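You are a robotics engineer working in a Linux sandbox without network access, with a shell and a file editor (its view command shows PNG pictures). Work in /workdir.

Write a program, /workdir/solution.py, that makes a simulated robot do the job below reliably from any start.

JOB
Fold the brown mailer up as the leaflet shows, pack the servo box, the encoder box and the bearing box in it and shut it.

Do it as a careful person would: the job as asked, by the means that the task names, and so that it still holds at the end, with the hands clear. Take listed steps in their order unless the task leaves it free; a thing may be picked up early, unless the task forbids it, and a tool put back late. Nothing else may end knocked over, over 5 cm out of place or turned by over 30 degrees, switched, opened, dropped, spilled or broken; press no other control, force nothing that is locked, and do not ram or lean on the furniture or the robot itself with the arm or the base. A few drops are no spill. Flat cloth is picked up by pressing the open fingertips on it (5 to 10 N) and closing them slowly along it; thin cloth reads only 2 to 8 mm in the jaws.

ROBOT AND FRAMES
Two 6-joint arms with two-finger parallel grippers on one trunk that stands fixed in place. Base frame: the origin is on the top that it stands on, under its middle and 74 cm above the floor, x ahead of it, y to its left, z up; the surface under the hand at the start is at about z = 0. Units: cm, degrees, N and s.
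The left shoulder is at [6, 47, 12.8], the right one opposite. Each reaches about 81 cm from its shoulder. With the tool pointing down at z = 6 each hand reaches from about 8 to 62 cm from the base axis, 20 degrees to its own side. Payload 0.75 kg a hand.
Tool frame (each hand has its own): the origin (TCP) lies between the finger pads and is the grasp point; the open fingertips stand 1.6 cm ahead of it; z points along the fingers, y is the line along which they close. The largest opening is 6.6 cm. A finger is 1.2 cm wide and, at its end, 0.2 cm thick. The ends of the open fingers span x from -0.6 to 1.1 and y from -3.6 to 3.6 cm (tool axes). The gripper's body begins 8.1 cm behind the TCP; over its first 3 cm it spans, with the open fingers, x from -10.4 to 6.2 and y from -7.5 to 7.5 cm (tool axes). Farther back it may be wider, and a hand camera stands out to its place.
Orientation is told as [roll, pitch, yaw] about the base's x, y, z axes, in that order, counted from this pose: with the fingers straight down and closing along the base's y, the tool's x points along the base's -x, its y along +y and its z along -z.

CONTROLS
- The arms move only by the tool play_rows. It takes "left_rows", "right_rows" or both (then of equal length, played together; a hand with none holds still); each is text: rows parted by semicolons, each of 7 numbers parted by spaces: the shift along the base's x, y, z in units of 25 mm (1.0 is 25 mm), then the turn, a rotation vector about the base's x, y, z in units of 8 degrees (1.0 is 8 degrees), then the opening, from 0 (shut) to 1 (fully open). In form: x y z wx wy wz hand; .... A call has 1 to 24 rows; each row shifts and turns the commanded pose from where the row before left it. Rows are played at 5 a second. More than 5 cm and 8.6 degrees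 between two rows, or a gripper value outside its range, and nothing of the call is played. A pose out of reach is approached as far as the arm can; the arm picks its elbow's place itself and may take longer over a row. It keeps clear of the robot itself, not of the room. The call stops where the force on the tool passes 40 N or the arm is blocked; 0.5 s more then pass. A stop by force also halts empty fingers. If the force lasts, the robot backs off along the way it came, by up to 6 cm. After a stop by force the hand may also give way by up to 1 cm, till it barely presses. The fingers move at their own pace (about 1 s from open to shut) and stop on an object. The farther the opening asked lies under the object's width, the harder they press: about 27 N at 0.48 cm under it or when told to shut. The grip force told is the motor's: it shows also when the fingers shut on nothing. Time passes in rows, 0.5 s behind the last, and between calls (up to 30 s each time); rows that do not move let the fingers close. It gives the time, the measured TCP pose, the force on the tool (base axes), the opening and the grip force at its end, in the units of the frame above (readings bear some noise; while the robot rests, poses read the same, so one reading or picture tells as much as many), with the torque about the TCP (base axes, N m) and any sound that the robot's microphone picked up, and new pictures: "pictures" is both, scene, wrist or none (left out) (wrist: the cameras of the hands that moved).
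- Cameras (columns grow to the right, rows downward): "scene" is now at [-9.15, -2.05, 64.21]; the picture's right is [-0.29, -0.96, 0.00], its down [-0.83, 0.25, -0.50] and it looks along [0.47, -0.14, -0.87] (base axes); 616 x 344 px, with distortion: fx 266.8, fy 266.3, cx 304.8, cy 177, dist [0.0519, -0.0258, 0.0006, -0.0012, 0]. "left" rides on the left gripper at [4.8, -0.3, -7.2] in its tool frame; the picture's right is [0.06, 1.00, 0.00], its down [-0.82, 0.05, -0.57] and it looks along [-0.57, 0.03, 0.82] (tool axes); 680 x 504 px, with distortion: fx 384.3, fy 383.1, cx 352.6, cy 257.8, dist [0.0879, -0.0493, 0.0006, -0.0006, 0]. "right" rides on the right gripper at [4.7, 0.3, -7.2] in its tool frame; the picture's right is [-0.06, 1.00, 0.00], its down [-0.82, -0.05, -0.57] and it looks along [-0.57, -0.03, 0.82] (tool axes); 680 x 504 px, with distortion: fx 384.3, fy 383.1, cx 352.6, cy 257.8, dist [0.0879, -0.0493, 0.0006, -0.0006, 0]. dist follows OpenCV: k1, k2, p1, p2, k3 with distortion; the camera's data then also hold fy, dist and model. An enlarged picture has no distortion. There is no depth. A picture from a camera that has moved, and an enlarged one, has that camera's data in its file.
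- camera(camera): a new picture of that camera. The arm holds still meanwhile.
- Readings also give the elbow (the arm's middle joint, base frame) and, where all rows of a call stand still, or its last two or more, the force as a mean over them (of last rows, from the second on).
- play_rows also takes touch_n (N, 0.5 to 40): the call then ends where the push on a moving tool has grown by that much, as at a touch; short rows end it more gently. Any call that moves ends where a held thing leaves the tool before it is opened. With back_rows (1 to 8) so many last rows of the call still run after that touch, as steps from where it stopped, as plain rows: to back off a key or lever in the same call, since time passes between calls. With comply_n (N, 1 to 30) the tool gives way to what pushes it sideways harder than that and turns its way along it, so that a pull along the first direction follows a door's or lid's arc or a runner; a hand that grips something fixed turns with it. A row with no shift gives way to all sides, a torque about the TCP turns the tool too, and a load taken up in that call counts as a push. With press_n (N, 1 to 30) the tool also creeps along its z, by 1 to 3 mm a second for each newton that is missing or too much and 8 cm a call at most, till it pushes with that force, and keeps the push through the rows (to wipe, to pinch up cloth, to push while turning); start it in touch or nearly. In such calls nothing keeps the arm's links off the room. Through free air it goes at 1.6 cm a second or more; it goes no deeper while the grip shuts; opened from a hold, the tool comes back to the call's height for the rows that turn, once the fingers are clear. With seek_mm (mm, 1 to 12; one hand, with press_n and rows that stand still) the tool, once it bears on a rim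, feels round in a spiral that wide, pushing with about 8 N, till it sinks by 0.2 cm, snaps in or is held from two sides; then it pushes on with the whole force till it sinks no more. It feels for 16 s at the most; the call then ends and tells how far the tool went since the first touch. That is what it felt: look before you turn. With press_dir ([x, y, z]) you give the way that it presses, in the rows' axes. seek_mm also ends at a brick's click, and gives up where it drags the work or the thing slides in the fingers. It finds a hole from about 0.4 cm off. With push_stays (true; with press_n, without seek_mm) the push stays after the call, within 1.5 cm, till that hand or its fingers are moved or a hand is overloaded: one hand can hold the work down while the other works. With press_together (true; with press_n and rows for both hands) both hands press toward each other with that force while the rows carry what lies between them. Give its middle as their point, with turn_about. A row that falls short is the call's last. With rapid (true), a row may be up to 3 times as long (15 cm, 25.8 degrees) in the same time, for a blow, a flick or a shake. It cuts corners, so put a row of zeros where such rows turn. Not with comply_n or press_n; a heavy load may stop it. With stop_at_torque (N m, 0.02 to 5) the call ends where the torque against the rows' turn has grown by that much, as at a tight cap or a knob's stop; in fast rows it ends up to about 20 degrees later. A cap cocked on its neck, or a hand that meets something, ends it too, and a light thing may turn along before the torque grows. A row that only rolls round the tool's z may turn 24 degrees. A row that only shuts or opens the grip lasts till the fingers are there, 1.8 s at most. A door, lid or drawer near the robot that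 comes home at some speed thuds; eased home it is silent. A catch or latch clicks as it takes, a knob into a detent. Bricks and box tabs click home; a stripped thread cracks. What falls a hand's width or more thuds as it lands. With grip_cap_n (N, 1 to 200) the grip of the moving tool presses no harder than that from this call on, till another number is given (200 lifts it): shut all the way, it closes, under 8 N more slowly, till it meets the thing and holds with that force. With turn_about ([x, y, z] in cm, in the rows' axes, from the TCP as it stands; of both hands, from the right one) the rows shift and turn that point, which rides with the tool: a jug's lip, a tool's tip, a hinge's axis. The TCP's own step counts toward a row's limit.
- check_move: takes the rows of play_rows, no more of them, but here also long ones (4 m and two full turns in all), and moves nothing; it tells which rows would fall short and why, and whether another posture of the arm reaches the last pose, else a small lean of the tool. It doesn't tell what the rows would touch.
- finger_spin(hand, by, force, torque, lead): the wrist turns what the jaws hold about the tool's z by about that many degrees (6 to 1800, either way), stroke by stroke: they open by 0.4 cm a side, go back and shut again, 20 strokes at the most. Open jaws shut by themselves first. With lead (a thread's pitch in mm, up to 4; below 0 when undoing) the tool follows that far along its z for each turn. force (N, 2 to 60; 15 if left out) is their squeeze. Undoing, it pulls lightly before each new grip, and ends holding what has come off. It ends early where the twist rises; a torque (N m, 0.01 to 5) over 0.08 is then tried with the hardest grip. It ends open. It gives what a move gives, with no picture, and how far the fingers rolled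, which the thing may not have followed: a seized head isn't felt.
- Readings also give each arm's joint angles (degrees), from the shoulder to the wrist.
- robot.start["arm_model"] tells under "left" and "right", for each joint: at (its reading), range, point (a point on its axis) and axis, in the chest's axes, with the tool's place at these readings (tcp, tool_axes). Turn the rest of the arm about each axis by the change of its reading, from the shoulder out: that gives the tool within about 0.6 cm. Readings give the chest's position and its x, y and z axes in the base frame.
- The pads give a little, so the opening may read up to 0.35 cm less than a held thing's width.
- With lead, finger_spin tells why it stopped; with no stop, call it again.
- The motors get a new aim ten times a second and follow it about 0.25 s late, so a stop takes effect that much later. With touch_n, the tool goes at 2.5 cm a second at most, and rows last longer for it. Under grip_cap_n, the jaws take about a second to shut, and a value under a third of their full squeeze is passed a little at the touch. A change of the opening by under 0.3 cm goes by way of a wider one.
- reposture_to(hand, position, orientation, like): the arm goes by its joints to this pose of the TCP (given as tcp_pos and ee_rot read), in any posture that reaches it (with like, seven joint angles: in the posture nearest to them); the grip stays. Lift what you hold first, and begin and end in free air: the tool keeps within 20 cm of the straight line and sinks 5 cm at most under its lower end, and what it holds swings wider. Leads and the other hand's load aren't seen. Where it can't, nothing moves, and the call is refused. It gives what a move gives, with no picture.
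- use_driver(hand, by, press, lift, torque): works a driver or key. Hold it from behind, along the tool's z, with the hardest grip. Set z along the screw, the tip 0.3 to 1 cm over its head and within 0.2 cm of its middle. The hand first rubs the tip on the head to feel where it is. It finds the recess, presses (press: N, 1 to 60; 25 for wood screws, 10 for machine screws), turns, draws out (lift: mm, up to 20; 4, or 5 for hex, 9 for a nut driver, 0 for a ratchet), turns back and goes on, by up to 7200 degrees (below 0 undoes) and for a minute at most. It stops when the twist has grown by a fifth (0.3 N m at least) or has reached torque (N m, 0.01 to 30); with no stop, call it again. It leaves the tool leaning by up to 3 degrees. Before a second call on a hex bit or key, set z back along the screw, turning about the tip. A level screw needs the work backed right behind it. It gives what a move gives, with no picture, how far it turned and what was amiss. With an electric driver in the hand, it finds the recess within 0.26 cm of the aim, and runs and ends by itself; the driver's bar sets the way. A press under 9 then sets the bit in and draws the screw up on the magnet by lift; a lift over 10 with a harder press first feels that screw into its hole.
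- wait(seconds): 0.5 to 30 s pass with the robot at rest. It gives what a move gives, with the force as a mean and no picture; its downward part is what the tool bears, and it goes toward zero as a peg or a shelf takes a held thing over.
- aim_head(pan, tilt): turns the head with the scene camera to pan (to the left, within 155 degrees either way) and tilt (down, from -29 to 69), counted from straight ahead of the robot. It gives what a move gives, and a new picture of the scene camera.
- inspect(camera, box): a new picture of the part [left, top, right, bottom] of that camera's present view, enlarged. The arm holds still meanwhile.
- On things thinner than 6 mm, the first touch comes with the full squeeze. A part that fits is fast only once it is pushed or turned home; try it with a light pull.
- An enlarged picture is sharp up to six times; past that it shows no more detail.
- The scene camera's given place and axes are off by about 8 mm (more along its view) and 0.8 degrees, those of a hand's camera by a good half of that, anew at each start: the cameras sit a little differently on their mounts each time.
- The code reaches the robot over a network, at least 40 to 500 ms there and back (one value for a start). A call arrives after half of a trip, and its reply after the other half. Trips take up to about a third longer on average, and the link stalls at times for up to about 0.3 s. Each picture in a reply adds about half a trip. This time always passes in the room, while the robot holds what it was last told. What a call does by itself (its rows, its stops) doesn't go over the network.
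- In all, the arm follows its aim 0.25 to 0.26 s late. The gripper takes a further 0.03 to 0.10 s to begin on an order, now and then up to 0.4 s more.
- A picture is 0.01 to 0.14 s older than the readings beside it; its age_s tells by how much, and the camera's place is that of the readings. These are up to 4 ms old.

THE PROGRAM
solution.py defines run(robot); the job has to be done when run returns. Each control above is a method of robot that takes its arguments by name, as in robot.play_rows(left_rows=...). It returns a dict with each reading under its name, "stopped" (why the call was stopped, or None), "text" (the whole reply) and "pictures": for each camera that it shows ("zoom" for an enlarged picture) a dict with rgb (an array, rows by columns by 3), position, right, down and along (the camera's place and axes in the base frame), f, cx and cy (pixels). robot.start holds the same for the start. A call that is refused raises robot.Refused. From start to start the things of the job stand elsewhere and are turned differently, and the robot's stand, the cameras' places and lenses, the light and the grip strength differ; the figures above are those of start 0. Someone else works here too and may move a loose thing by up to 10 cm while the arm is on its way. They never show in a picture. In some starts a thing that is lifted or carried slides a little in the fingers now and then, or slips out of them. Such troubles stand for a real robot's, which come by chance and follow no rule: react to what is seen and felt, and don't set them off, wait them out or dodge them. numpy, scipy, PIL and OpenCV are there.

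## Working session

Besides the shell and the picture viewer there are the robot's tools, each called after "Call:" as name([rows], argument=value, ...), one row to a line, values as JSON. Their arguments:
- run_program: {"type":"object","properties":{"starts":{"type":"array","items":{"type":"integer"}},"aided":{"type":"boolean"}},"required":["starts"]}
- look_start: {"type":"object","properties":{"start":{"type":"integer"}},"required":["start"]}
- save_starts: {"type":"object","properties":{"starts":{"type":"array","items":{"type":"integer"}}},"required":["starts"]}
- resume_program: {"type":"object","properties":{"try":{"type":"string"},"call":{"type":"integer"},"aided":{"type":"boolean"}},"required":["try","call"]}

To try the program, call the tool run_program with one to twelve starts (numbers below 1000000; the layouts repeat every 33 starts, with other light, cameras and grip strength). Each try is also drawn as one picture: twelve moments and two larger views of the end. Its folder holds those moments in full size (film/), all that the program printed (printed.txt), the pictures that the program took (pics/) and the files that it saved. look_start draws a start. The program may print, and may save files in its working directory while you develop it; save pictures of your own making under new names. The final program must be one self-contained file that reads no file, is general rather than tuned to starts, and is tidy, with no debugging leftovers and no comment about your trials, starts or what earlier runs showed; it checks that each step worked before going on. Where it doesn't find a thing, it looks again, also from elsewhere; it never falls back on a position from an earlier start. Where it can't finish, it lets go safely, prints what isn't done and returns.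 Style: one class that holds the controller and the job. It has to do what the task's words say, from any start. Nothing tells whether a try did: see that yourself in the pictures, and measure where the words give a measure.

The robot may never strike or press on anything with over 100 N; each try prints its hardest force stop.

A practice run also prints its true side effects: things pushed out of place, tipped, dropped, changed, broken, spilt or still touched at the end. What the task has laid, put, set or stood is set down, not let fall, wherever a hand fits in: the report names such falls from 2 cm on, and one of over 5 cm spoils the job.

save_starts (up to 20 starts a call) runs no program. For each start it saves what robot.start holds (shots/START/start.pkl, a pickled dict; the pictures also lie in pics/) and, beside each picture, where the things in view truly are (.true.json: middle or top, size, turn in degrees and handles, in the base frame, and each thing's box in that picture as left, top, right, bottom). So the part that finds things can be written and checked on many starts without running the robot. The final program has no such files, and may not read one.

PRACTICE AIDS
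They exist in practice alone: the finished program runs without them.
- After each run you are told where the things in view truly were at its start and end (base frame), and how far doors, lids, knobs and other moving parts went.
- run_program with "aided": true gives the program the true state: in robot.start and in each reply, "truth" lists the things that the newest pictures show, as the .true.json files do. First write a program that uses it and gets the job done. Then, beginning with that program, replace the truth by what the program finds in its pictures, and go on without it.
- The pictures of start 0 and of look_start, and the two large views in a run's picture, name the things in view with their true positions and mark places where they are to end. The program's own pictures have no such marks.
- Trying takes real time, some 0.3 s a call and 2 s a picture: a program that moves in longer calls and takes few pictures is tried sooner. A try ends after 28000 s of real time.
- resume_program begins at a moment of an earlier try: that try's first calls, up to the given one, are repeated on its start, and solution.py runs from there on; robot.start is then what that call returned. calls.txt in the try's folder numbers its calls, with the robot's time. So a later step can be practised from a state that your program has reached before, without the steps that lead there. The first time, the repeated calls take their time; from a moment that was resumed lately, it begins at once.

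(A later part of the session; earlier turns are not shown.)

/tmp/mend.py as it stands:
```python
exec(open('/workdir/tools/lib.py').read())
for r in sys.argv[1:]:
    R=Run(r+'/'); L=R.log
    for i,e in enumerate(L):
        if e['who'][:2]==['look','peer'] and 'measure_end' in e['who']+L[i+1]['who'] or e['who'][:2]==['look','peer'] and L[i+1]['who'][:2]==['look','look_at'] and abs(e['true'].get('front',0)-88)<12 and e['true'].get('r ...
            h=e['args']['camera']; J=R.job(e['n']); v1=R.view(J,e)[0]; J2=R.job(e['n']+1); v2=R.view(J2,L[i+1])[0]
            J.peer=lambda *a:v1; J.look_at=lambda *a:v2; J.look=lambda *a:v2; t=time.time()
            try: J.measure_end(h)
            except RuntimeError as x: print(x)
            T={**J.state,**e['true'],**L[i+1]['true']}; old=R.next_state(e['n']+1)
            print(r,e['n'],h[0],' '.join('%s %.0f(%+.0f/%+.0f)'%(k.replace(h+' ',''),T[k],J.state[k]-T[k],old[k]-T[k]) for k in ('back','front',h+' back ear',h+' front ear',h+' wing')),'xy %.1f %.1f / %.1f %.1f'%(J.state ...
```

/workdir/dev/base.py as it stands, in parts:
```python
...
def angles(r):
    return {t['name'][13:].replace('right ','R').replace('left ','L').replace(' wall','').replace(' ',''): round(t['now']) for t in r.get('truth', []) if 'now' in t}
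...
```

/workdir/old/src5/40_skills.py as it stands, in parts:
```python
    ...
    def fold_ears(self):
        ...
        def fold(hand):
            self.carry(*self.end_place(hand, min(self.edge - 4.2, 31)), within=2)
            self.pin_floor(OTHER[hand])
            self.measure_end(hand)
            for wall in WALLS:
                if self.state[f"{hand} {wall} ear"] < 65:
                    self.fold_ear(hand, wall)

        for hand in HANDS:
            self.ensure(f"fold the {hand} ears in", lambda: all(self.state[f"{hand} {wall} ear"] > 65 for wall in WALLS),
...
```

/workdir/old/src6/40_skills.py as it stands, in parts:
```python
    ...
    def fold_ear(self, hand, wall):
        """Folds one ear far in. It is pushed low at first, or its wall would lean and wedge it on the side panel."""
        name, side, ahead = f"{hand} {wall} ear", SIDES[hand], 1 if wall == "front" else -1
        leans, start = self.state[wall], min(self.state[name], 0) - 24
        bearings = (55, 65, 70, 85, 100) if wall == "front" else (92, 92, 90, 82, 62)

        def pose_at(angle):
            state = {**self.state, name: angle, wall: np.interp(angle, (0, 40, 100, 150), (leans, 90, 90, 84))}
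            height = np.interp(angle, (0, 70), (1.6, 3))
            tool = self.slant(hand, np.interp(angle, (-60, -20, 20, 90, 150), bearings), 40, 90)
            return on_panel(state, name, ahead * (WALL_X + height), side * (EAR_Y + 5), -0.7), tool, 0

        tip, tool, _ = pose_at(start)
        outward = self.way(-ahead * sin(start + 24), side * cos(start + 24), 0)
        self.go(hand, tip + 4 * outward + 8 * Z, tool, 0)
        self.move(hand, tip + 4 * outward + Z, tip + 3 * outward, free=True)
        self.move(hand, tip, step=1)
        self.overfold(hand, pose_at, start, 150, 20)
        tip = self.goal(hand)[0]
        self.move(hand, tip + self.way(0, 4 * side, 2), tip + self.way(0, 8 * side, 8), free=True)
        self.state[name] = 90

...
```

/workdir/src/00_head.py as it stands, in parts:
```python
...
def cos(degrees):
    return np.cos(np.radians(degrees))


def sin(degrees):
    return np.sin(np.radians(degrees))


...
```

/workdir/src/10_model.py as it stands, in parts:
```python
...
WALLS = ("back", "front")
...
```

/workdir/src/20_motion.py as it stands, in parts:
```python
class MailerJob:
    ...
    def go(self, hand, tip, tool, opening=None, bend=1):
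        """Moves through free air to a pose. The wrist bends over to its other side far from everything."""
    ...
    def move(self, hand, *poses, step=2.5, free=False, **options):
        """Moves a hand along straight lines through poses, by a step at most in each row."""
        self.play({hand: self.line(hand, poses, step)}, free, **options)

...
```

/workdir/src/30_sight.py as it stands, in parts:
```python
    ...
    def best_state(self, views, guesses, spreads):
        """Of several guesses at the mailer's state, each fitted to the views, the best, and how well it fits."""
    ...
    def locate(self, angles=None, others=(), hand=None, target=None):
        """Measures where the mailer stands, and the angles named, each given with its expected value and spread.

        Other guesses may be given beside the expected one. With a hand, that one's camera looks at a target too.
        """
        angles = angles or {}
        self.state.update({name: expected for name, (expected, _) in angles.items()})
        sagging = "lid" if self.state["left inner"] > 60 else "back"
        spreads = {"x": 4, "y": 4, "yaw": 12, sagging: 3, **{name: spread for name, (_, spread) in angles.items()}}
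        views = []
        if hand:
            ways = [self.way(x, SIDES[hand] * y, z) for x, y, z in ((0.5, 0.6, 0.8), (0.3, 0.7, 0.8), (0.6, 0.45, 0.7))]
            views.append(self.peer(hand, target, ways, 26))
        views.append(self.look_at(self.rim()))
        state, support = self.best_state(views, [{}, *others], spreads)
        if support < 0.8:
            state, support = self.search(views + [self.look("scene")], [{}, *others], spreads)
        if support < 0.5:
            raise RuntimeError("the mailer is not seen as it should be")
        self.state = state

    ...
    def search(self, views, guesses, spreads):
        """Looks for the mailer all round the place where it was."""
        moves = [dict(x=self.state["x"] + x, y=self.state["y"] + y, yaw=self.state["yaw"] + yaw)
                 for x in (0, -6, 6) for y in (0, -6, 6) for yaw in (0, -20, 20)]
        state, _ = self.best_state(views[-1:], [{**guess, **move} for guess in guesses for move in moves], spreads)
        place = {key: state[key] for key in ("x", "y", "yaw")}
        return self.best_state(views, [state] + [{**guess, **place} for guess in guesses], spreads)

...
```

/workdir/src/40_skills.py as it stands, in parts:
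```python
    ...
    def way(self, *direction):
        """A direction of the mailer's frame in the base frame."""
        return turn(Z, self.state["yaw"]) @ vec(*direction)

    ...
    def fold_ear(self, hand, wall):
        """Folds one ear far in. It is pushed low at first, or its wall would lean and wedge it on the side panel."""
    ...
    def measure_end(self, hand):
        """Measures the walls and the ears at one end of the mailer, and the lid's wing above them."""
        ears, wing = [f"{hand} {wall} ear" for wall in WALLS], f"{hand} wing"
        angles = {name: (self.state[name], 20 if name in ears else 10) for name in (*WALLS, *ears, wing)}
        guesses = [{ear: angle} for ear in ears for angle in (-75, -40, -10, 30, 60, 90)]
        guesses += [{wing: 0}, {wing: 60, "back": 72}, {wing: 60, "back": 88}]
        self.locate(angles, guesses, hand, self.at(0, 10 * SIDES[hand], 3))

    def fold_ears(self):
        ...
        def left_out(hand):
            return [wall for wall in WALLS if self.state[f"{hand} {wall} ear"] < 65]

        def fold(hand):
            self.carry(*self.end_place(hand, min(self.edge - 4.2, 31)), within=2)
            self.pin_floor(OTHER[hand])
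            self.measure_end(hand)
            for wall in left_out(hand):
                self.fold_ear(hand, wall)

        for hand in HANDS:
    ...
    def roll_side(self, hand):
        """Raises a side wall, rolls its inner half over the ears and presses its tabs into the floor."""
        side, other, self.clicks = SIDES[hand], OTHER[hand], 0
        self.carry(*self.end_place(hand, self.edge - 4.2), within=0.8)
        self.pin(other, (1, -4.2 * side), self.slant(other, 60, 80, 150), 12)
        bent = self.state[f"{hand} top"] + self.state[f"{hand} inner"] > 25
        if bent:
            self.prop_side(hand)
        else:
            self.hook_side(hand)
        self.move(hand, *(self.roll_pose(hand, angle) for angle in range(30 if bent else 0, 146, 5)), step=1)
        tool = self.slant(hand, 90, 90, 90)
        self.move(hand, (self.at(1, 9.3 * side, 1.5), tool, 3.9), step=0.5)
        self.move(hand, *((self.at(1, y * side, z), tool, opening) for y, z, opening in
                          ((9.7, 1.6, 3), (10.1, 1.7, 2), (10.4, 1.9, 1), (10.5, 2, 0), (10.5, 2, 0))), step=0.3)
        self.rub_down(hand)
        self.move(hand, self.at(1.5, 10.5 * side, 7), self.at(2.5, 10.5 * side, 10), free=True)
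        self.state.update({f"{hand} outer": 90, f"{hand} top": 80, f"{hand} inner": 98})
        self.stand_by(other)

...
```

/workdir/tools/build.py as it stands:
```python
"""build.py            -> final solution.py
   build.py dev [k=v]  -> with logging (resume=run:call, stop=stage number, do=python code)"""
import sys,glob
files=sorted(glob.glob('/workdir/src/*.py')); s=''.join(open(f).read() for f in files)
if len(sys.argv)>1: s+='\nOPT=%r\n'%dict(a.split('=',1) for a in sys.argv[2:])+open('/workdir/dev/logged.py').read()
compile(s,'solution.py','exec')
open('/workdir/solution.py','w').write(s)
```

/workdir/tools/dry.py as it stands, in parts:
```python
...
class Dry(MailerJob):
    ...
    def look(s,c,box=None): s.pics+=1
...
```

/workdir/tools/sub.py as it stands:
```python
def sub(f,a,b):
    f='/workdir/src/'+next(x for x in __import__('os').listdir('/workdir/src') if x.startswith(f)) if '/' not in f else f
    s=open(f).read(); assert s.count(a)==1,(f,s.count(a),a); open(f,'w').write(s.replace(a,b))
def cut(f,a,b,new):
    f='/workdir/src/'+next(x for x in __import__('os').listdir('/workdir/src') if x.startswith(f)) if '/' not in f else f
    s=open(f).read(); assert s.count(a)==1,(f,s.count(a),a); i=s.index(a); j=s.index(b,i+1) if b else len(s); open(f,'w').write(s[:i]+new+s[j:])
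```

```bash
cd /workdir && sed -n 285,336p src/40_skills.py
```

```text
                        "right", self.at(6, -7, 3))

        self.ensure("lift the back wall", lambda: self.state["back"] > 35, self.lift_back_wall,
                    lambda: measure_back(55))
        for wall, fold, measure in (("back", self.fold_back_wall, lambda: measure_back(88)),
                                    ("front", self.fold_front_wall, measure_front)):
            angles = iter((152, 157, 162))
            self.ensure(f"fold the {wall} wall up", lambda: self.state[wall] > 76, lambda: fold(next(angles)), measure)

    # ---------------------------------------------------------------- ears and side walls

    def end_place(self, hand, x):
        """The mailer's place at a distance ahead where one hand can work on the end on its side."""
        return x, -0.6 * SIDES[hand] * (35.3 - x), -3 * SIDES[hand]

    def fold_ear(self, hand, wall):
        """Folds one ear far in. It is pushed low at first, or its wall would lean and wedge it on the side panel."""
        name, side, ahead = f"{hand} {wall} ear", SIDES[hand], 1 if wall == "front" else -1
        leans, start = self.state[wall], min(self.state[name], 0)
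        bearings = (55, 65, 70, 85, 100) if wall == "front" else (92, 92, 90, 82, 62)

        def pose_at(angle):
            state = {**self.state, name: angle, wall: np.interp(angle, (0, 40, 100, 150), (leans, 90, 90, 84))}
            height = np.interp(angle, (0, 70), (1.6, 3))
            tool = self.slant(hand, np.interp(angle, (-60, -20, 20, 90, 150), bearings), 40, 90)
            return on_panel(state, name, ahead * (WALL_X + height), side * (EAR_Y + 5), -0.7), tool, 0

        tip, tool, _ = pose_at(start)
        self.go(hand, tip + self.way(4 * ahead, 2 * side, 8), tool, 0)
        self.move(hand, tip + self.way(4 * ahead, 0, 1), tip + self.way(3.5 * ahead, 0, 0), free=True)
        self.move(hand, tip, step=1)
        self.overfold(hand, pose_at, start, 150, 20)
        tip = self.goal(hand)[0]
        self.move(hand, tip + self.way(0, 4 * side, 2), tip + self.way(0, 8 * side, 8), free=True)
        self.state[name] = 90

    def pin_floor(self, hand):
        """Holds the mailer down by its floor, between the standing walls."""
        self.pin(hand, (0.5, 4 * SIDES[hand]), self.slant(hand, 60, 72, 135), 11)

    def measure_end(self, hand):
        """Measures the walls and the ears at one end of the mailer, and the lid's wing above them."""
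        ears, wing = [f"{hand} {wall} ear" for wall in WALLS], f"{hand} wing"
        angles = {name: (self.state[name], 20 if name in ears else 10) for name in (*WALLS, *ears, wing)}
        guesses = [{ear: angle} for ear in ears for angle in (-75, -40, -10, 30, 60, 90)]
        guesses += [{wing: 0}, {wing: 60, "back": 72}, {wing: 60, "back": 88}]
        self.locate(angles, guesses, hand, self.at(0, 10 * SIDES[hand], 3))

    def fold_ears(self):
        """Step 3 of the leaflet: the four ears turn in."""
        def left_out(hand):
            return [wall for wall in WALLS if self.state[f"{hand} {wall} ear"] < 65]
```

```bash
cd /workdir && cat > /tmp/ed.py <<'EOF'
exec(open('/workdir/tools/sub.py').read())
sub('40','''        """Folds one ear far in. It is pushed low at first, or its wall would lean and wedge it on the side panel."""''',
'''        """Folds one ear far in. It is pushed low for a while, or its wall would lean and wedge it on the side panel."""''')
sub('40','leans, start = self.state[wall], min(self.state[name], 0)\n','leans, start = self.state[wall], min(self.state[name], 0) - 24\n')
sub('40','height = np.interp(angle, (0, 70), (1.6, 3))','height = np.interp(angle, (-25, 0, 25, 70), (3, 1.8, 1.8, 3))')
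sub('40','''        self.go(hand, tip + self.way(4 * ahead, 2 * side, 8), tool, 0)
        self.move(hand, tip + self.way(4 * ahead, 0, 1), tip + self.way(3.5 * ahead, 0, 0), free=True)
''','''        outward = self.way(-ahead * sin(start + 24), side * cos(start + 24), 0)
        self.go(hand, tip + 4 * outward + 8 * Z, tool, 0)
        self.move(hand, tip + 4 * outward + Z, tip + 3 * outward, free=True)
''')
sub('40','''            self.measure_end(hand)
            for wall in left_out(hand):
                self.fold_ear(hand, wall)
''','''            for wall in WALLS:
                self.measure_end(hand)
                if wall in left_out(hand):
                    self.fold_ear(hand, wall)
''')
sub('40','''        bent = self.state[f"{hand} top"] + self.state[f"{hand} inner"] > 25
''','''        bent = self.state[f"{hand} outer"] > 30 and self.state[f"{hand} top"] + self.state[f"{hand} inner"] > 25
''')
EOF
python3 /tmp/ed.py; grep -n "WALLS" src/10_model.py; awk 'length>120' src/*.py; grep -n "" runs/07[1-4]*/printed.txt | cut -c1-260 | head -40; cat tools/lib.py
```

```text
5:WALLS = ("back", "front")
runs/071_start68/printed.txt:1:-52:-28/86 -44:-24/86 -35:-19/86 -26:-15/88 -18:-9/90 -9:-4/92 0:2/92 7:8/92 16:15/93 25:22/93 33:28/94 42:37/93 51:46/93 60:56/92 wing 0
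runs/072_start68/printed.txt:1:-52:-22/87 -44:-18/87 -35:-15/87 -26:-10/89 -18:-6/89 -9:-1/91 0:4/91 7:10/91 16:17/91 25:23/91 33:30/91 42:38/91 51:46/91 60:56/91 wing 0
runs/073_start68/printed.txt:1:-28:-18/88 -19:-12/89 -11:-6/89 -2:1/90 6:8/91 15:15/91 24:23/91 33:29/92 42:38/92 51:47/92 60:55/92 wing 0
runs/074_start68/printed.txt:1:-52:-28/86 -44:-24/86 -35:-20/86 -26:-12/87 -18:-6/87 -9:-0/88 0:6/89 7:10/89 16:17/89 25:24/89 33:31/89 42:39/89 51:47/89 60:57/89 wing 0
import sys,glob,pickle,json,time,numpy as np,cv2
sys.path.insert(0,'/workdir/tools')
from vis import grid,load
exec(''.join(open(f).read() for f in sorted(glob.glob('/workdir/src/*.py'))))
np.set_printoptions(precision=2,suppress=True,linewidth=200)
def true_state(truth,state):
    state=dict(state)
    for t in truth:
        if t['name']=='brown mailer': state.update(x=t['centre'][0],y=t['centre'][1],yaw=t['yaw']-90)
        elif 'now' in t:
            n=t['name'][13:].replace('lid wing','wing').replace('wall top','top').replace(' wall','').replace('tuck flap','tuck')
            state[n.replace('left','R').replace('right','left').replace('R','right')]=t['now']
    return state
def draw(J,view,rgb,state,reach=4):
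    m=J.match(view,state,reach); im=np.ascontiguousarray(rgb.copy()); rots,shifts=stacked_poses(state)
    P=turned(rots[RIM_PANEL],RIM_PLACE)+shifts[RIM_PANEL]
    for u in J.project(view,P)[::2]:
        if abs(u).max()<3000: cv2.circle(im,(int(u[0]+.5),int(u[1]+.5)),0,(90,90,255),-1)
    if m:
        for u,w in zip(m.pixels,m.weight): cv2.circle(im,(int(u[0]+.5),int(u[1]+.5)),1,(0,255,0) if w>.6 else (255,255,0),-1)
    return im
def job(n=1,edge=39.1,**state):
    d=pickle.load(open(f'/workdir/shots/{n}/start.pkl','rb')); J=MailerJob(SimpleNamespace(start=d)); J.edge=edge; J.state.update(state)
    for h in HANDS: a=J.arms[h]; a.q=a.goal=J.posture(h,vec(28,42*SIDES[h],21),leaning(Z,X))
    return J
def judge(J,hand,poses,bend=1,skip=3.5,states=None):
    """worst: limit margin, |q4|, reach, fold, card clearance (beyond skip from the tip), table, mast, other hand, biggest joint step per cm"""
    arm,other=J.arms[hand],J.arms[OTHER[hand]]; C,R=arm_spheres(other,other.q,other.opening); out=[]; q=None
    lows,highs=(np.array([np.r_[pick(p.outline,axis=0),0] for p in PANELS.values()])[:,None] for pick in (np.min,np.max))
    for i,(tip,tool,op) in enumerate(poses):
        if q is None:
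            try: q=J.posture(hand,tip,tool,bend)
            except RuntimeError: return None
        q0=q; q,e=inverse(arm,tip-TIP*tool[:,2],tool,q)
        if e>.3: return None
        rots,shifts=stacked_poses({**J.state,**(states[i] if states else {})}); c,r=arm_spheres(arm,q,op); far=((c-tip)@tool[:,2]<-skip)|(np.linalg.norm(c-tip,axis=1)>12)
        loc=(c-shifts[:,None])@rots; card=np.linalg.norm(loc-np.clip(loc,lows,highs),axis=2).min(0)-.15-r
        tab=np.hypot(np.maximum(c[:,0]-J.edge,0),np.maximum(c[:,2],0))-r
        out.append((np.minimum(q-arm.limits[:,0],arm.limits[:,1]-q).min(),abs(q[4]),-np.linalg.norm(forward(arm,q)[2][4]-arm.points[1]),-q[2],card[far].min(),tab[far].min(),(np.hypot(c[:,0],c[:,1])-r).min(),(cdist(c,C)-R-r[:,None]).min(),-np.abs(q-q0).max()))
    o=np.array(out).min(0); return dict(zip('lim q4 reach fold card table mast hand step'.split(),np.round(o*[1,1,-1,-1,1,1,1,1,-1],1)))
def merit(j): return -99 if j is None else min(j['lim']/8,(j['q4']-12)/5,(57-j['reach'])/2,(166-j['fold'])/4,j['card']*1.5,j['table']*1.5,(j['mast']-3)/1.5,j['hand']/1.5)
def fmt(j): return 'None' if j is None else ' '.join('%s=%g'%kv for kv in j.items())
class Run:
    def __init__(s,run):
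        s.dir=sorted(glob.glob(f'/workdir/runs/{run}*' if run[-1]!='/' else f'/workdir/runs/{run[:-1]}'))[0]; s.log=pickle.load(open(s.dir+'/log.pkl','rb')); s.snaps=pickle.load(open(s.dir+'/snaps.pkl','rb'))
    def at(s,n): return next(e for e in s.log if e['n']==n)
    def next_state(s,n): return next((e for e in s.log if e['n']>n and not e['pictures']),s.log[-1])['state']
    def job(s,n):
        J=MailerJob.__new__(MailerJob); k=min([k for k in s.snaps if k>=n] or [max(s.snaps)]); import copy; J.__dict__.update(copy.deepcopy(s.snaps[k])); e=s.at(n); J.state=dict(e['state'])
        for h,(q,g,op,off) in e['arms'].items(): a=J.arms[h]; a.q,a.goal,a.opening=q,g,op
        return J
    def view(s,J,e):
        (k,p),=e['pictures'].items(); p=dict(p,rgb=cv2.imdecode(p['rgb'],1)[...,::-1].copy()); v=J.view(e['args'].get('camera','scene'),p)
        return v,(p['rgb'] if p.get('dist') is None else cv2.undistort(p['rgb'],v.lens,vec(*p['dist'])))
```

```bash
cd /workdir && cat > /tmp/ed.py <<'EOF'
exec(open('/workdir/tools/sub.py').read())
sub('40','''            for wall in WALLS:
                self.measure_end(hand)
                if wall in left_out(hand):
                    self.fold_ear(hand, wall)
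''','''            for wall in left_out(hand):
                self.measure_end(hand)
                self.fold_ear(hand, wall)
''')
sub('40','"""Folds one ear far in. It is pushed low for a while, or its wall would lean and wedge it on the side panel."""','"""Folds one ear far in. It is pushed low at first, or its wall would lean and wedge it on the side panel."""')
sub('30','''        state, support = self.best_state(views, [{}, *others], spreads)
        if support < 0.8:
            state, support = self.search(views + [self.look("scene")], [{}, *others], spreads)
        if support < 0.5:
''','''        guesses = [{}, *others]
        state, support = self.best_state(views, guesses, spreads)
        if any(abs(state[name] - expected) > 2 * spread for name, (expected, spread) in angles.items()):
            state, support = self.best_state(views, [{**state, **guess} for guess in guesses], spreads)
        if support < 0.8:
            state, support = self.search(views + [self.look("scene")], guesses, spreads)
        if support < 0.5:
''')
sub('30','''        Other guesses may be given beside the expected one. With a hand, that one's camera looks at a target too.
''','''        Other guesses may be given beside the expected one; after a surprise they are tried on top of it as well.
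        With a hand, that one's camera looks at a target too.
''')
EOF
python3 /tmp/ed.py; ls runs | tail -22; timeout 560 python3 /tmp/mend.py 070_start68 070_start67
```

```text
065_start52
066_start36
067_start36
068_start36
069_start67
069_start68
069_start70
069_start71
069_start78
069_start84
070_start104
070_start36
070_start67
070_start68
070_start70
070_start78
070_start84
070_start99
071_start68
072_start68
073_start68
074_start68
070_start68 250 l back 86(+0/+0) front 89(+1/+1) back ear -28(-0/-0) front ear -31(-1/-1) wing 0(-1/-1) xy -0.3 -0.3 / -0.3 -0.3 3s
070_start68 281 l back 83(-1/-1) front 87(+1/+1) back ear 102(+0/-0) front ear 23(+1/+74) wing 67(+1/+0) xy -0.4 -0.3 / -0.4 -0.3 5s
070_start68 305 r back 84(-1/-1) front 89(+1/+1) back ear -35(-0/-0) front ear -31(-1/-1) wing 0(-1/-1) xy -0.3 -0.2 / -0.3 -0.2 3s
070_start68 332 r back 82(-0/-0) front 82(+0/+0) back ear 91(-0/+0) front ear 89(-0/-0) wing 0(-2/-2) xy -0.3 -0.2 / -0.3 -0.2 3s
070_start68 354 r back 88(-0/-0) front 89(-0/-0) back ear 91(+0/+0) front ear 89(-1/-0) wing 0(-2/-2) xy -0.4 -0.2 / -0.4 -0.2 3s
070_start67 255 l back 86(+0/+0) front 90(+1/+1) back ear -28(+1/+0) front ear -31(-0/-0) wing 0(-2/-2) xy 0.1 0.2 / 0.1 0.2 5s
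070_start67 284 l back 82(-1/-1) front 90(+1/+1) back ear 102(-3/-3) front ear 11(-1/+85) wing 67(-0/-0) xy -0.0 0.2 / -0.0 0.2 5s
070_start67 308 r back 82(-1/-1) front 90(+1/+1) back ear -33(+1/+1) front ear -31(+0/+0) wing 0(-2/-2) xy 0.0 0.2 / 0.0 0.2 3s
070_start67 336 r back 81(-1/-1) front 82(+1/+1) back ear 92(-1/-1) front ear 90(-3/-2) wing 0(-1/-1) xy -0.0 0.1 / -0.0 0.1 3s
070_start67 358 r back 87(-0/-0) front 89(+0/+0) back ear 91(-0/-0) front ear 90(-2/-3) wing 0(-2/-2) xy 0.1 0.1 / 0.1 0.1 3s
```

```bash
cd /workdir && timeout 500 python3 tools/dry.py 0 4 11 2>&1 | tail -12; python3 tools/build.py dev
```

```text
   0 left ['stow', 'w'] reach 57 [63. 40. 56. 17. 87. 61.]
The mailer is folded, packed and shut.
0 calls 444 pics 90 sum 922397.114 18s
   4 draw_out
   4 left ['fold_back_wall', 'w'] folded 165 [ 54.   6. 165. -26. -73. -18.]
The mailer is folded, packed and shut.
4 calls 447 pics 89 sum 944471.504 17s
   11 draw_out
   11 left ['go', 'fold_back_wall'] folded 163 [ 60.  13. 163. -27. -75.  -9.]
   11 left ['go', 'press'] folded 163 [ 25. -10. 115.   0. -35.   0.]
The mailer is folded, packed and shut.
11 calls 447 pics 89 sum 952342.195 20s
```

Call:
run_program(starts=[67,68,70,78,102,105,106,107,108,109], aided=true)

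```text
start 67: the program ran to its end; ended at 1366 s after 611 calls; force stops 0; side effects: none; picture: runs/075_start67/film.png
truly, at the start (base frame, cm): brown mailer middle [19.6, -4.1, 0.2], turned 90.0 degrees; servo box middle [28.1, -50.8, 0.9], turned 49.0 degrees; brown mailer inside top [19.2, -4.2, 0.3], turned 90.0 degrees; encoder box middle [31.8, 18.3, 0.8], turned 112.0 degrees; bearing box middle [1.8, 20.1, 0.8], turned 39.0 degrees; brown mailer right front ear middle [29.6, 9.4, 0.2], turned to -0.0 degrees (shut 90.0, open 0.0); brown mailer front wall middle [29.8, -4.1, 0.2], turned to 0.0 degrees (shut 90.0, open 0.0); brown mailer right outer wall middle [19.4, 10.4, 0.2], turned to -0.0 degrees (shut 90.0, open 0.0); brown mailer left front ear middle [29.8, -17.6, 0.2], turned to -0.0 degrees (shut 90.0, open 0.0); brown mailer right wall top middle [19.4, 14.3, 0.2], turned to 0.0 degrees (shut 90.0, open 0.0); brown mailer right inner wall middle [19.4, 18.3, 0.2], turned to 0.0 degrees (shut 90.0, open 0.0); brown mailer left wall top middle [19.7, -22.6, 0.2], turned to 0.0 degrees (shut 90.0, open 0.0); brown mailer left inner wall middle [19.7, -26.6, 0.2], turned to 0.0 degrees (shut 90.0, open 0.0); brown mailer left outer wall middle [19.7, -18.6, 0.2], turned to 0.0 degrees (shut 90.0, open 0.0); brown mailer right back ear middle [9.3, 9.3, 0.2], turned to 0.0 degrees (shut 90.0, open 0.0); brown mailer back wall middle [9.2, -4.2, 0.2], turned to -0.0 degrees (shut 90.0, open 0.0)
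truly, at the end (base frame, cm): brown mailer middle [23.9, -3.0, 0.2], turned 91.0 degrees; servo box middle [24.5, -8.0, 1.2], turned 1.0 degrees; brown mailer inside top [23.5, -3.0, 0.3], turned 91.0 degrees; encoder box middle [24.7, -2.8, 1.1], turned -179.0 degrees; bearing box middle [24.7, 2.5, 1.1], turned 1.0 degrees; brown mailer left wall top middle [24.0, -13.5, 7.5], turned to 82.3 degrees (shut 90.0, open 0.0); brown mailer left outer wall middle [24.0, -13.9, 3.8], turned to 89.7 degrees (shut 90.0, open 0.0); brown mailer left inner wall middle [24.0, -13.2, 3.9], turned to 97.1 degrees (shut 90.0, open 0.0); brown mailer left lid wing middle [24.0, -12.6, 4.5], turned to 93.2 degrees (shut 90.0, open 0.0); brown mailer right wall top middle [23.8, 7.5, 7.5], turned to 84.0 degrees (shut 90.0, open 0.0); brown mailer right outer wall middle [23.8, 7.8, 3.8], turned to 89.7 degrees (shut 90.0, open 0.0); brown mailer right inner wall middle [23.8, 7.1, 3.9], turned to 95.4 degrees (shut 90.0, open 0.0); brown mailer right lid wing middle [23.7, 6.5, 4.5], turned to 93.0 degrees (shut 90.0, open 0.0); brown mailer lid middle [23.9, -3.0, 7.2], turned to 91.0 degrees (shut 90.0, open 0.0); brown mailer front wall middle [30.6, -2.9, 3.8], turned to 89.2 degrees (shut 90.0, open 0.0); brown mailer tuck flap middle [30.3, -2.9, 3.7], turned to 88.7 degrees (shut 90.0, open 0.0)
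truly, parts that move: brown mailer right front ear turns from 90 (shut) to 0 (open) degrees: -0 at the start, -57.9 to 148.2 on the way, 89.6 at the end; brown mailer front wall turns from 90 (shut) to 0 (open) degrees: 0 at the start, -2 to 156.2 on the way, 89.2 at the end; brown mailer right outer wall turns from 90 (shut) to 0 (open) degrees: -0 at the start, -0.9 to 90.3 on the way, 89.7 at the end; brown mailer left front ear turns from 90 (shut) to 0 (open) degrees: -0 at the start, -57.9 to 151 on the way, 89.6 at the end; brown mailer right wall top turns from 90 (shut) to 0 (open) degrees: 0 at the start, 0 to 99.5 on the way, 84 at the end; brown mailer right inner wall turns from 90 (shut) to 0 (open) degrees: 0 at the start, 0 to 109.4 on the way, 95.4 at the end; brown mailer left wall top turns from 90 (shut) to 0 (open) degrees: 0 at the start, -0.1 to 99.5 on the way, 82.3 at the end; brown mailer left inner wall turns from 90 (shut) to 0 (open) degrees: 0 at the start, -0.1 to 110.6 on the way, 97.1 at the end
The mailer is folded, packed and shut.

start 68: the program ran to its end; ended at 1336 s after 602 calls; force stops 0; side effects: none; picture: runs/075_start68/film.png
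truly, at the start (base frame, cm): brown mailer middle [22.1, -9.5, 0.2], turned 90.0 degrees; servo box middle [24.7, -49.2, 0.9], turned -103.0 degrees; brown mailer inside top [21.7, -9.5, 0.3], turned 90.0 degrees; encoder box middle [10.1, 16.5, 0.8], turned -176.0 degrees; bearing box middle [30.8, 25.7, 0.8], turned 0.0 degrees; brown mailer right front ear middle [32.4, 4.0, 0.2], turned to -0.0 degrees (shut 90.0, open 0.0); brown mailer right outer wall middle [22.2, 5.0, 0.2], turned to -0.0 degrees (shut 90.0, open 0.0); brown mailer right wall top middle [22.2, 9.0, 0.2], turned to 0.0 degrees (shut 90.0, open 0.0); brown mailer right inner wall middle [22.3, 12.9, 0.2], turned to 0.0 degrees (shut 90.0, open 0.0); brown mailer front wall middle [32.4, -9.5, 0.2], turned to 0.0 degrees (shut 90.0, open 0.0); brown mailer right back ear middle [12.0, 4.1, 0.2], turned to 0.0 degrees (shut 90.0, open 0.0); brown mailer left front ear middle [32.2, -23.0, 0.2], turned to -0.0 degrees (shut 90.0, open 0.0); brown mailer left wall top middle [22.0, -28.0, 0.2], turned to 0.0 degrees (shut 90.0, open 0.0); brown mailer left inner wall middle [22.0, -31.9, 0.2], turned to 0.0 degrees (shut 90.0, open 0.0); brown mailer left outer wall middle [22.0, -24.0, 0.2], turned to 0.0 degrees (shut 90.0, open 0.0); brown mailer back wall middle [11.8, -9.4, 0.2], turned to -0.0 degrees (shut 90.0, open 0.0)
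truly, at the end (base frame, cm): brown mailer middle [24.5, -2.4, 0.2], turned 91.0 degrees; servo box middle [25.1, -7.5, 1.2], turned -179.0 degrees; brown mailer inside top [24.1, -2.4, 0.3], turned 91.0 degrees; encoder box middle [25.4, -2.1, 1.1], turned -180.0 degrees; bearing box middle [25.6, 3.1, 1.1], turned 0.0 degrees; brown mailer left wall top middle [24.7, -12.9, 7.5], turned to 80.1 degrees (shut 90.0, open 0.0); brown mailer left outer wall middle [24.7, -13.2, 3.8], turned to 89.7 degrees (shut 90.0, open 0.0); brown mailer left inner wall middle [24.7, -12.5, 4.0], turned to 99.3 degrees (shut 90.0, open 0.0); brown mailer left lid wing middle [24.6, -12.0, 4.5], turned to 91.8 degrees (shut 90.0, open 0.0); brown mailer right wall top middle [24.3, 8.1, 7.5], turned to 84.2 degrees (shut 90.0, open 0.0); brown mailer right outer wall middle [24.3, 8.5, 3.8], turned to 89.7 degrees (shut 90.0, open 0.0); brown mailer right inner wall middle [24.3, 7.8, 3.9], turned to 95.2 degrees (shut 90.0, open 0.0); brown mailer right lid wing middle [24.3, 7.2, 4.5], turned to 93.2 degrees (shut 90.0, open 0.0); brown mailer lid middle [24.5, -2.4, 7.2], turned to 91.0 degrees (shut 90.0, open 0.0); brown mailer front wall middle [31.2, -2.3, 3.8], turned to 89.2 degrees (shut 90.0, open 0.0); brown mailer tuck flap middle [30.9, -2.3, 3.7], turned to 88.7 degrees (shut 90.0, open 0.0)
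truly, parts that move: brown mailer right front ear turns from 90 (shut) to 0 (open) degrees: -0 at the start, -66.5 to 148.2 on the way, 89.6 at the end; brown mailer right outer wall turns from 90 (shut) to 0 (open) degrees: -0 at the start, -1.2 to 90.3 on the way, 89.7 at the end; brown mailer right wall top turns from 90 (shut) to 0 (open) degrees: 0 at the start, 0 to 99.2 on the way, 84.2 at the end; brown mailer right inner wall turns from 90 (shut) to 0 (open) degrees: 0 at the start, 0 to 110.3 on the way, 95.2 at the end; brown mailer front wall turns from 90 (shut) to 0 (open) degrees: 0 at the start, -1.5 to 158.8 on the way, 89.2 at the end; brown mailer right back ear turns from 90 (shut) to 0 (open) degrees: 0 at the start, -66 to 151.2 on the way, 89.6 at the end; brown mailer left front ear turns from 90 (shut) to 0 (open) degrees: -0 at the start, -66.5 to 150.3 on the way, 89.6 at the end; brown mailer left wall top turns from 90 (shut) to 0 (open) degrees: 0 at the start, -0.1 to 99.4 on the way, 80.1 at the end
The mailer is folded, packed and shut.

start 70: the program ran to its end; ended at 1418 s after 649 calls; force stops 0; side effects: none; picture: runs/075_start70/film.png
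truly, at the start (base frame, cm): brown mailer middle [22.0, -3.1, 0.2], turned 85.0 degrees; servo box middle [19.5, -35.8, 0.9], turned -45.0 degrees; brown mailer inside top [21.6, -3.1, 0.3], turned 85.0 degrees; encoder box middle [18.9, 27.8, 0.8], turned 60.0 degrees; bearing box middle [26.8, 29.1, 0.8], turned -69.0 degrees; brown mailer front wall middle [32.2, -4.0, 0.2], turned to 0.0 degrees (shut 90.0, open 0.0); brown mailer left front ear middle [31.0, -17.4, 0.2], turned to -0.0 degrees (shut 90.0, open 0.0); brown mailer left outer wall middle [20.8, -17.6, 0.2], turned to 0.0 degrees (shut 90.0, open 0.0); brown mailer left wall top middle [20.4, -21.5, 0.2], turned to 0.0 degrees (shut 90.0, open 0.0); brown mailer right inner wall middle [23.9, 19.2, 0.2], turned to 0.0 degrees (shut 90.0, open 0.0); brown mailer right wall top middle [23.5, 15.3, 0.2], turned to 0.0 degrees (shut 90.0, open 0.0); brown mailer right front ear middle [33.2, 9.5, 0.2], turned to -0.0 degrees (shut 90.0, open 0.0); brown mailer right outer wall middle [23.2, 11.3, 0.2], turned to -0.0 degrees (shut 90.0, open 0.0); brown mailer left inner wall middle [20.1, -25.4, 0.2], turned to 0.0 degrees (shut 90.0, open 0.0); brown mailer back wall middle [11.7, -2.2, 0.2], turned to -0.0 degrees (shut 90.0, open 0.0); brown mailer left back ear middle [10.7, -15.7, 0.2], turned to 0.0 degrees (shut 90.0, open 0.0)
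truly, at the end (base frame, cm): brown mailer middle [23.6, -3.1, 0.2], turned 90.0 degrees; servo box middle [24.3, -8.2, 1.2], turned 1.0 degrees; brown mailer inside top [23.2, -3.1, 0.3], turned 90.0 degrees; encoder box middle [24.1, -2.9, 1.1], turned 0.0 degrees; bearing box middle [24.3, 2.5, 1.1], turned 0.0 degrees; brown mailer left wall top middle [23.7, -13.6, 7.5], turned to 86.0 degrees (shut 90.0, open 0.0); brown mailer left outer wall middle [23.7, -14.0, 3.8], turned to 89.6 degrees (shut 90.0, open 0.0); brown mailer left inner wall middle [23.6, -13.2, 3.9], turned to 93.5 degrees (shut 90.0, open 0.0); brown mailer left lid wing middle [23.6, -12.7, 4.5], turned to 92.7 degrees (shut 90.0, open 0.0); brown mailer right wall top middle [23.5, 7.4, 7.5], turned to 85.6 degrees (shut 90.0, open 0.0); brown mailer right outer wall middle [23.5, 7.7, 3.8], turned to 89.6 degrees (shut 90.0, open 0.0); brown mailer right inner wall middle [23.5, 7.0, 3.9], turned to 93.9 degrees (shut 90.0, open 0.0); brown mailer right lid wing middle [23.5, 6.4, 4.5], turned to 93.2 degrees (shut 90.0, open 0.0); brown mailer lid middle [23.6, -3.1, 7.2], turned to 91.0 degrees (shut 90.0, open 0.0); brown mailer front wall middle [30.4, -3.1, 3.8], turned to 88.0 degrees (shut 90.0, open 0.0); brown mailer tuck flap middle [30.0, -3.1, 3.7], turned to 88.6 degrees (shut 90.0, open 0.0)
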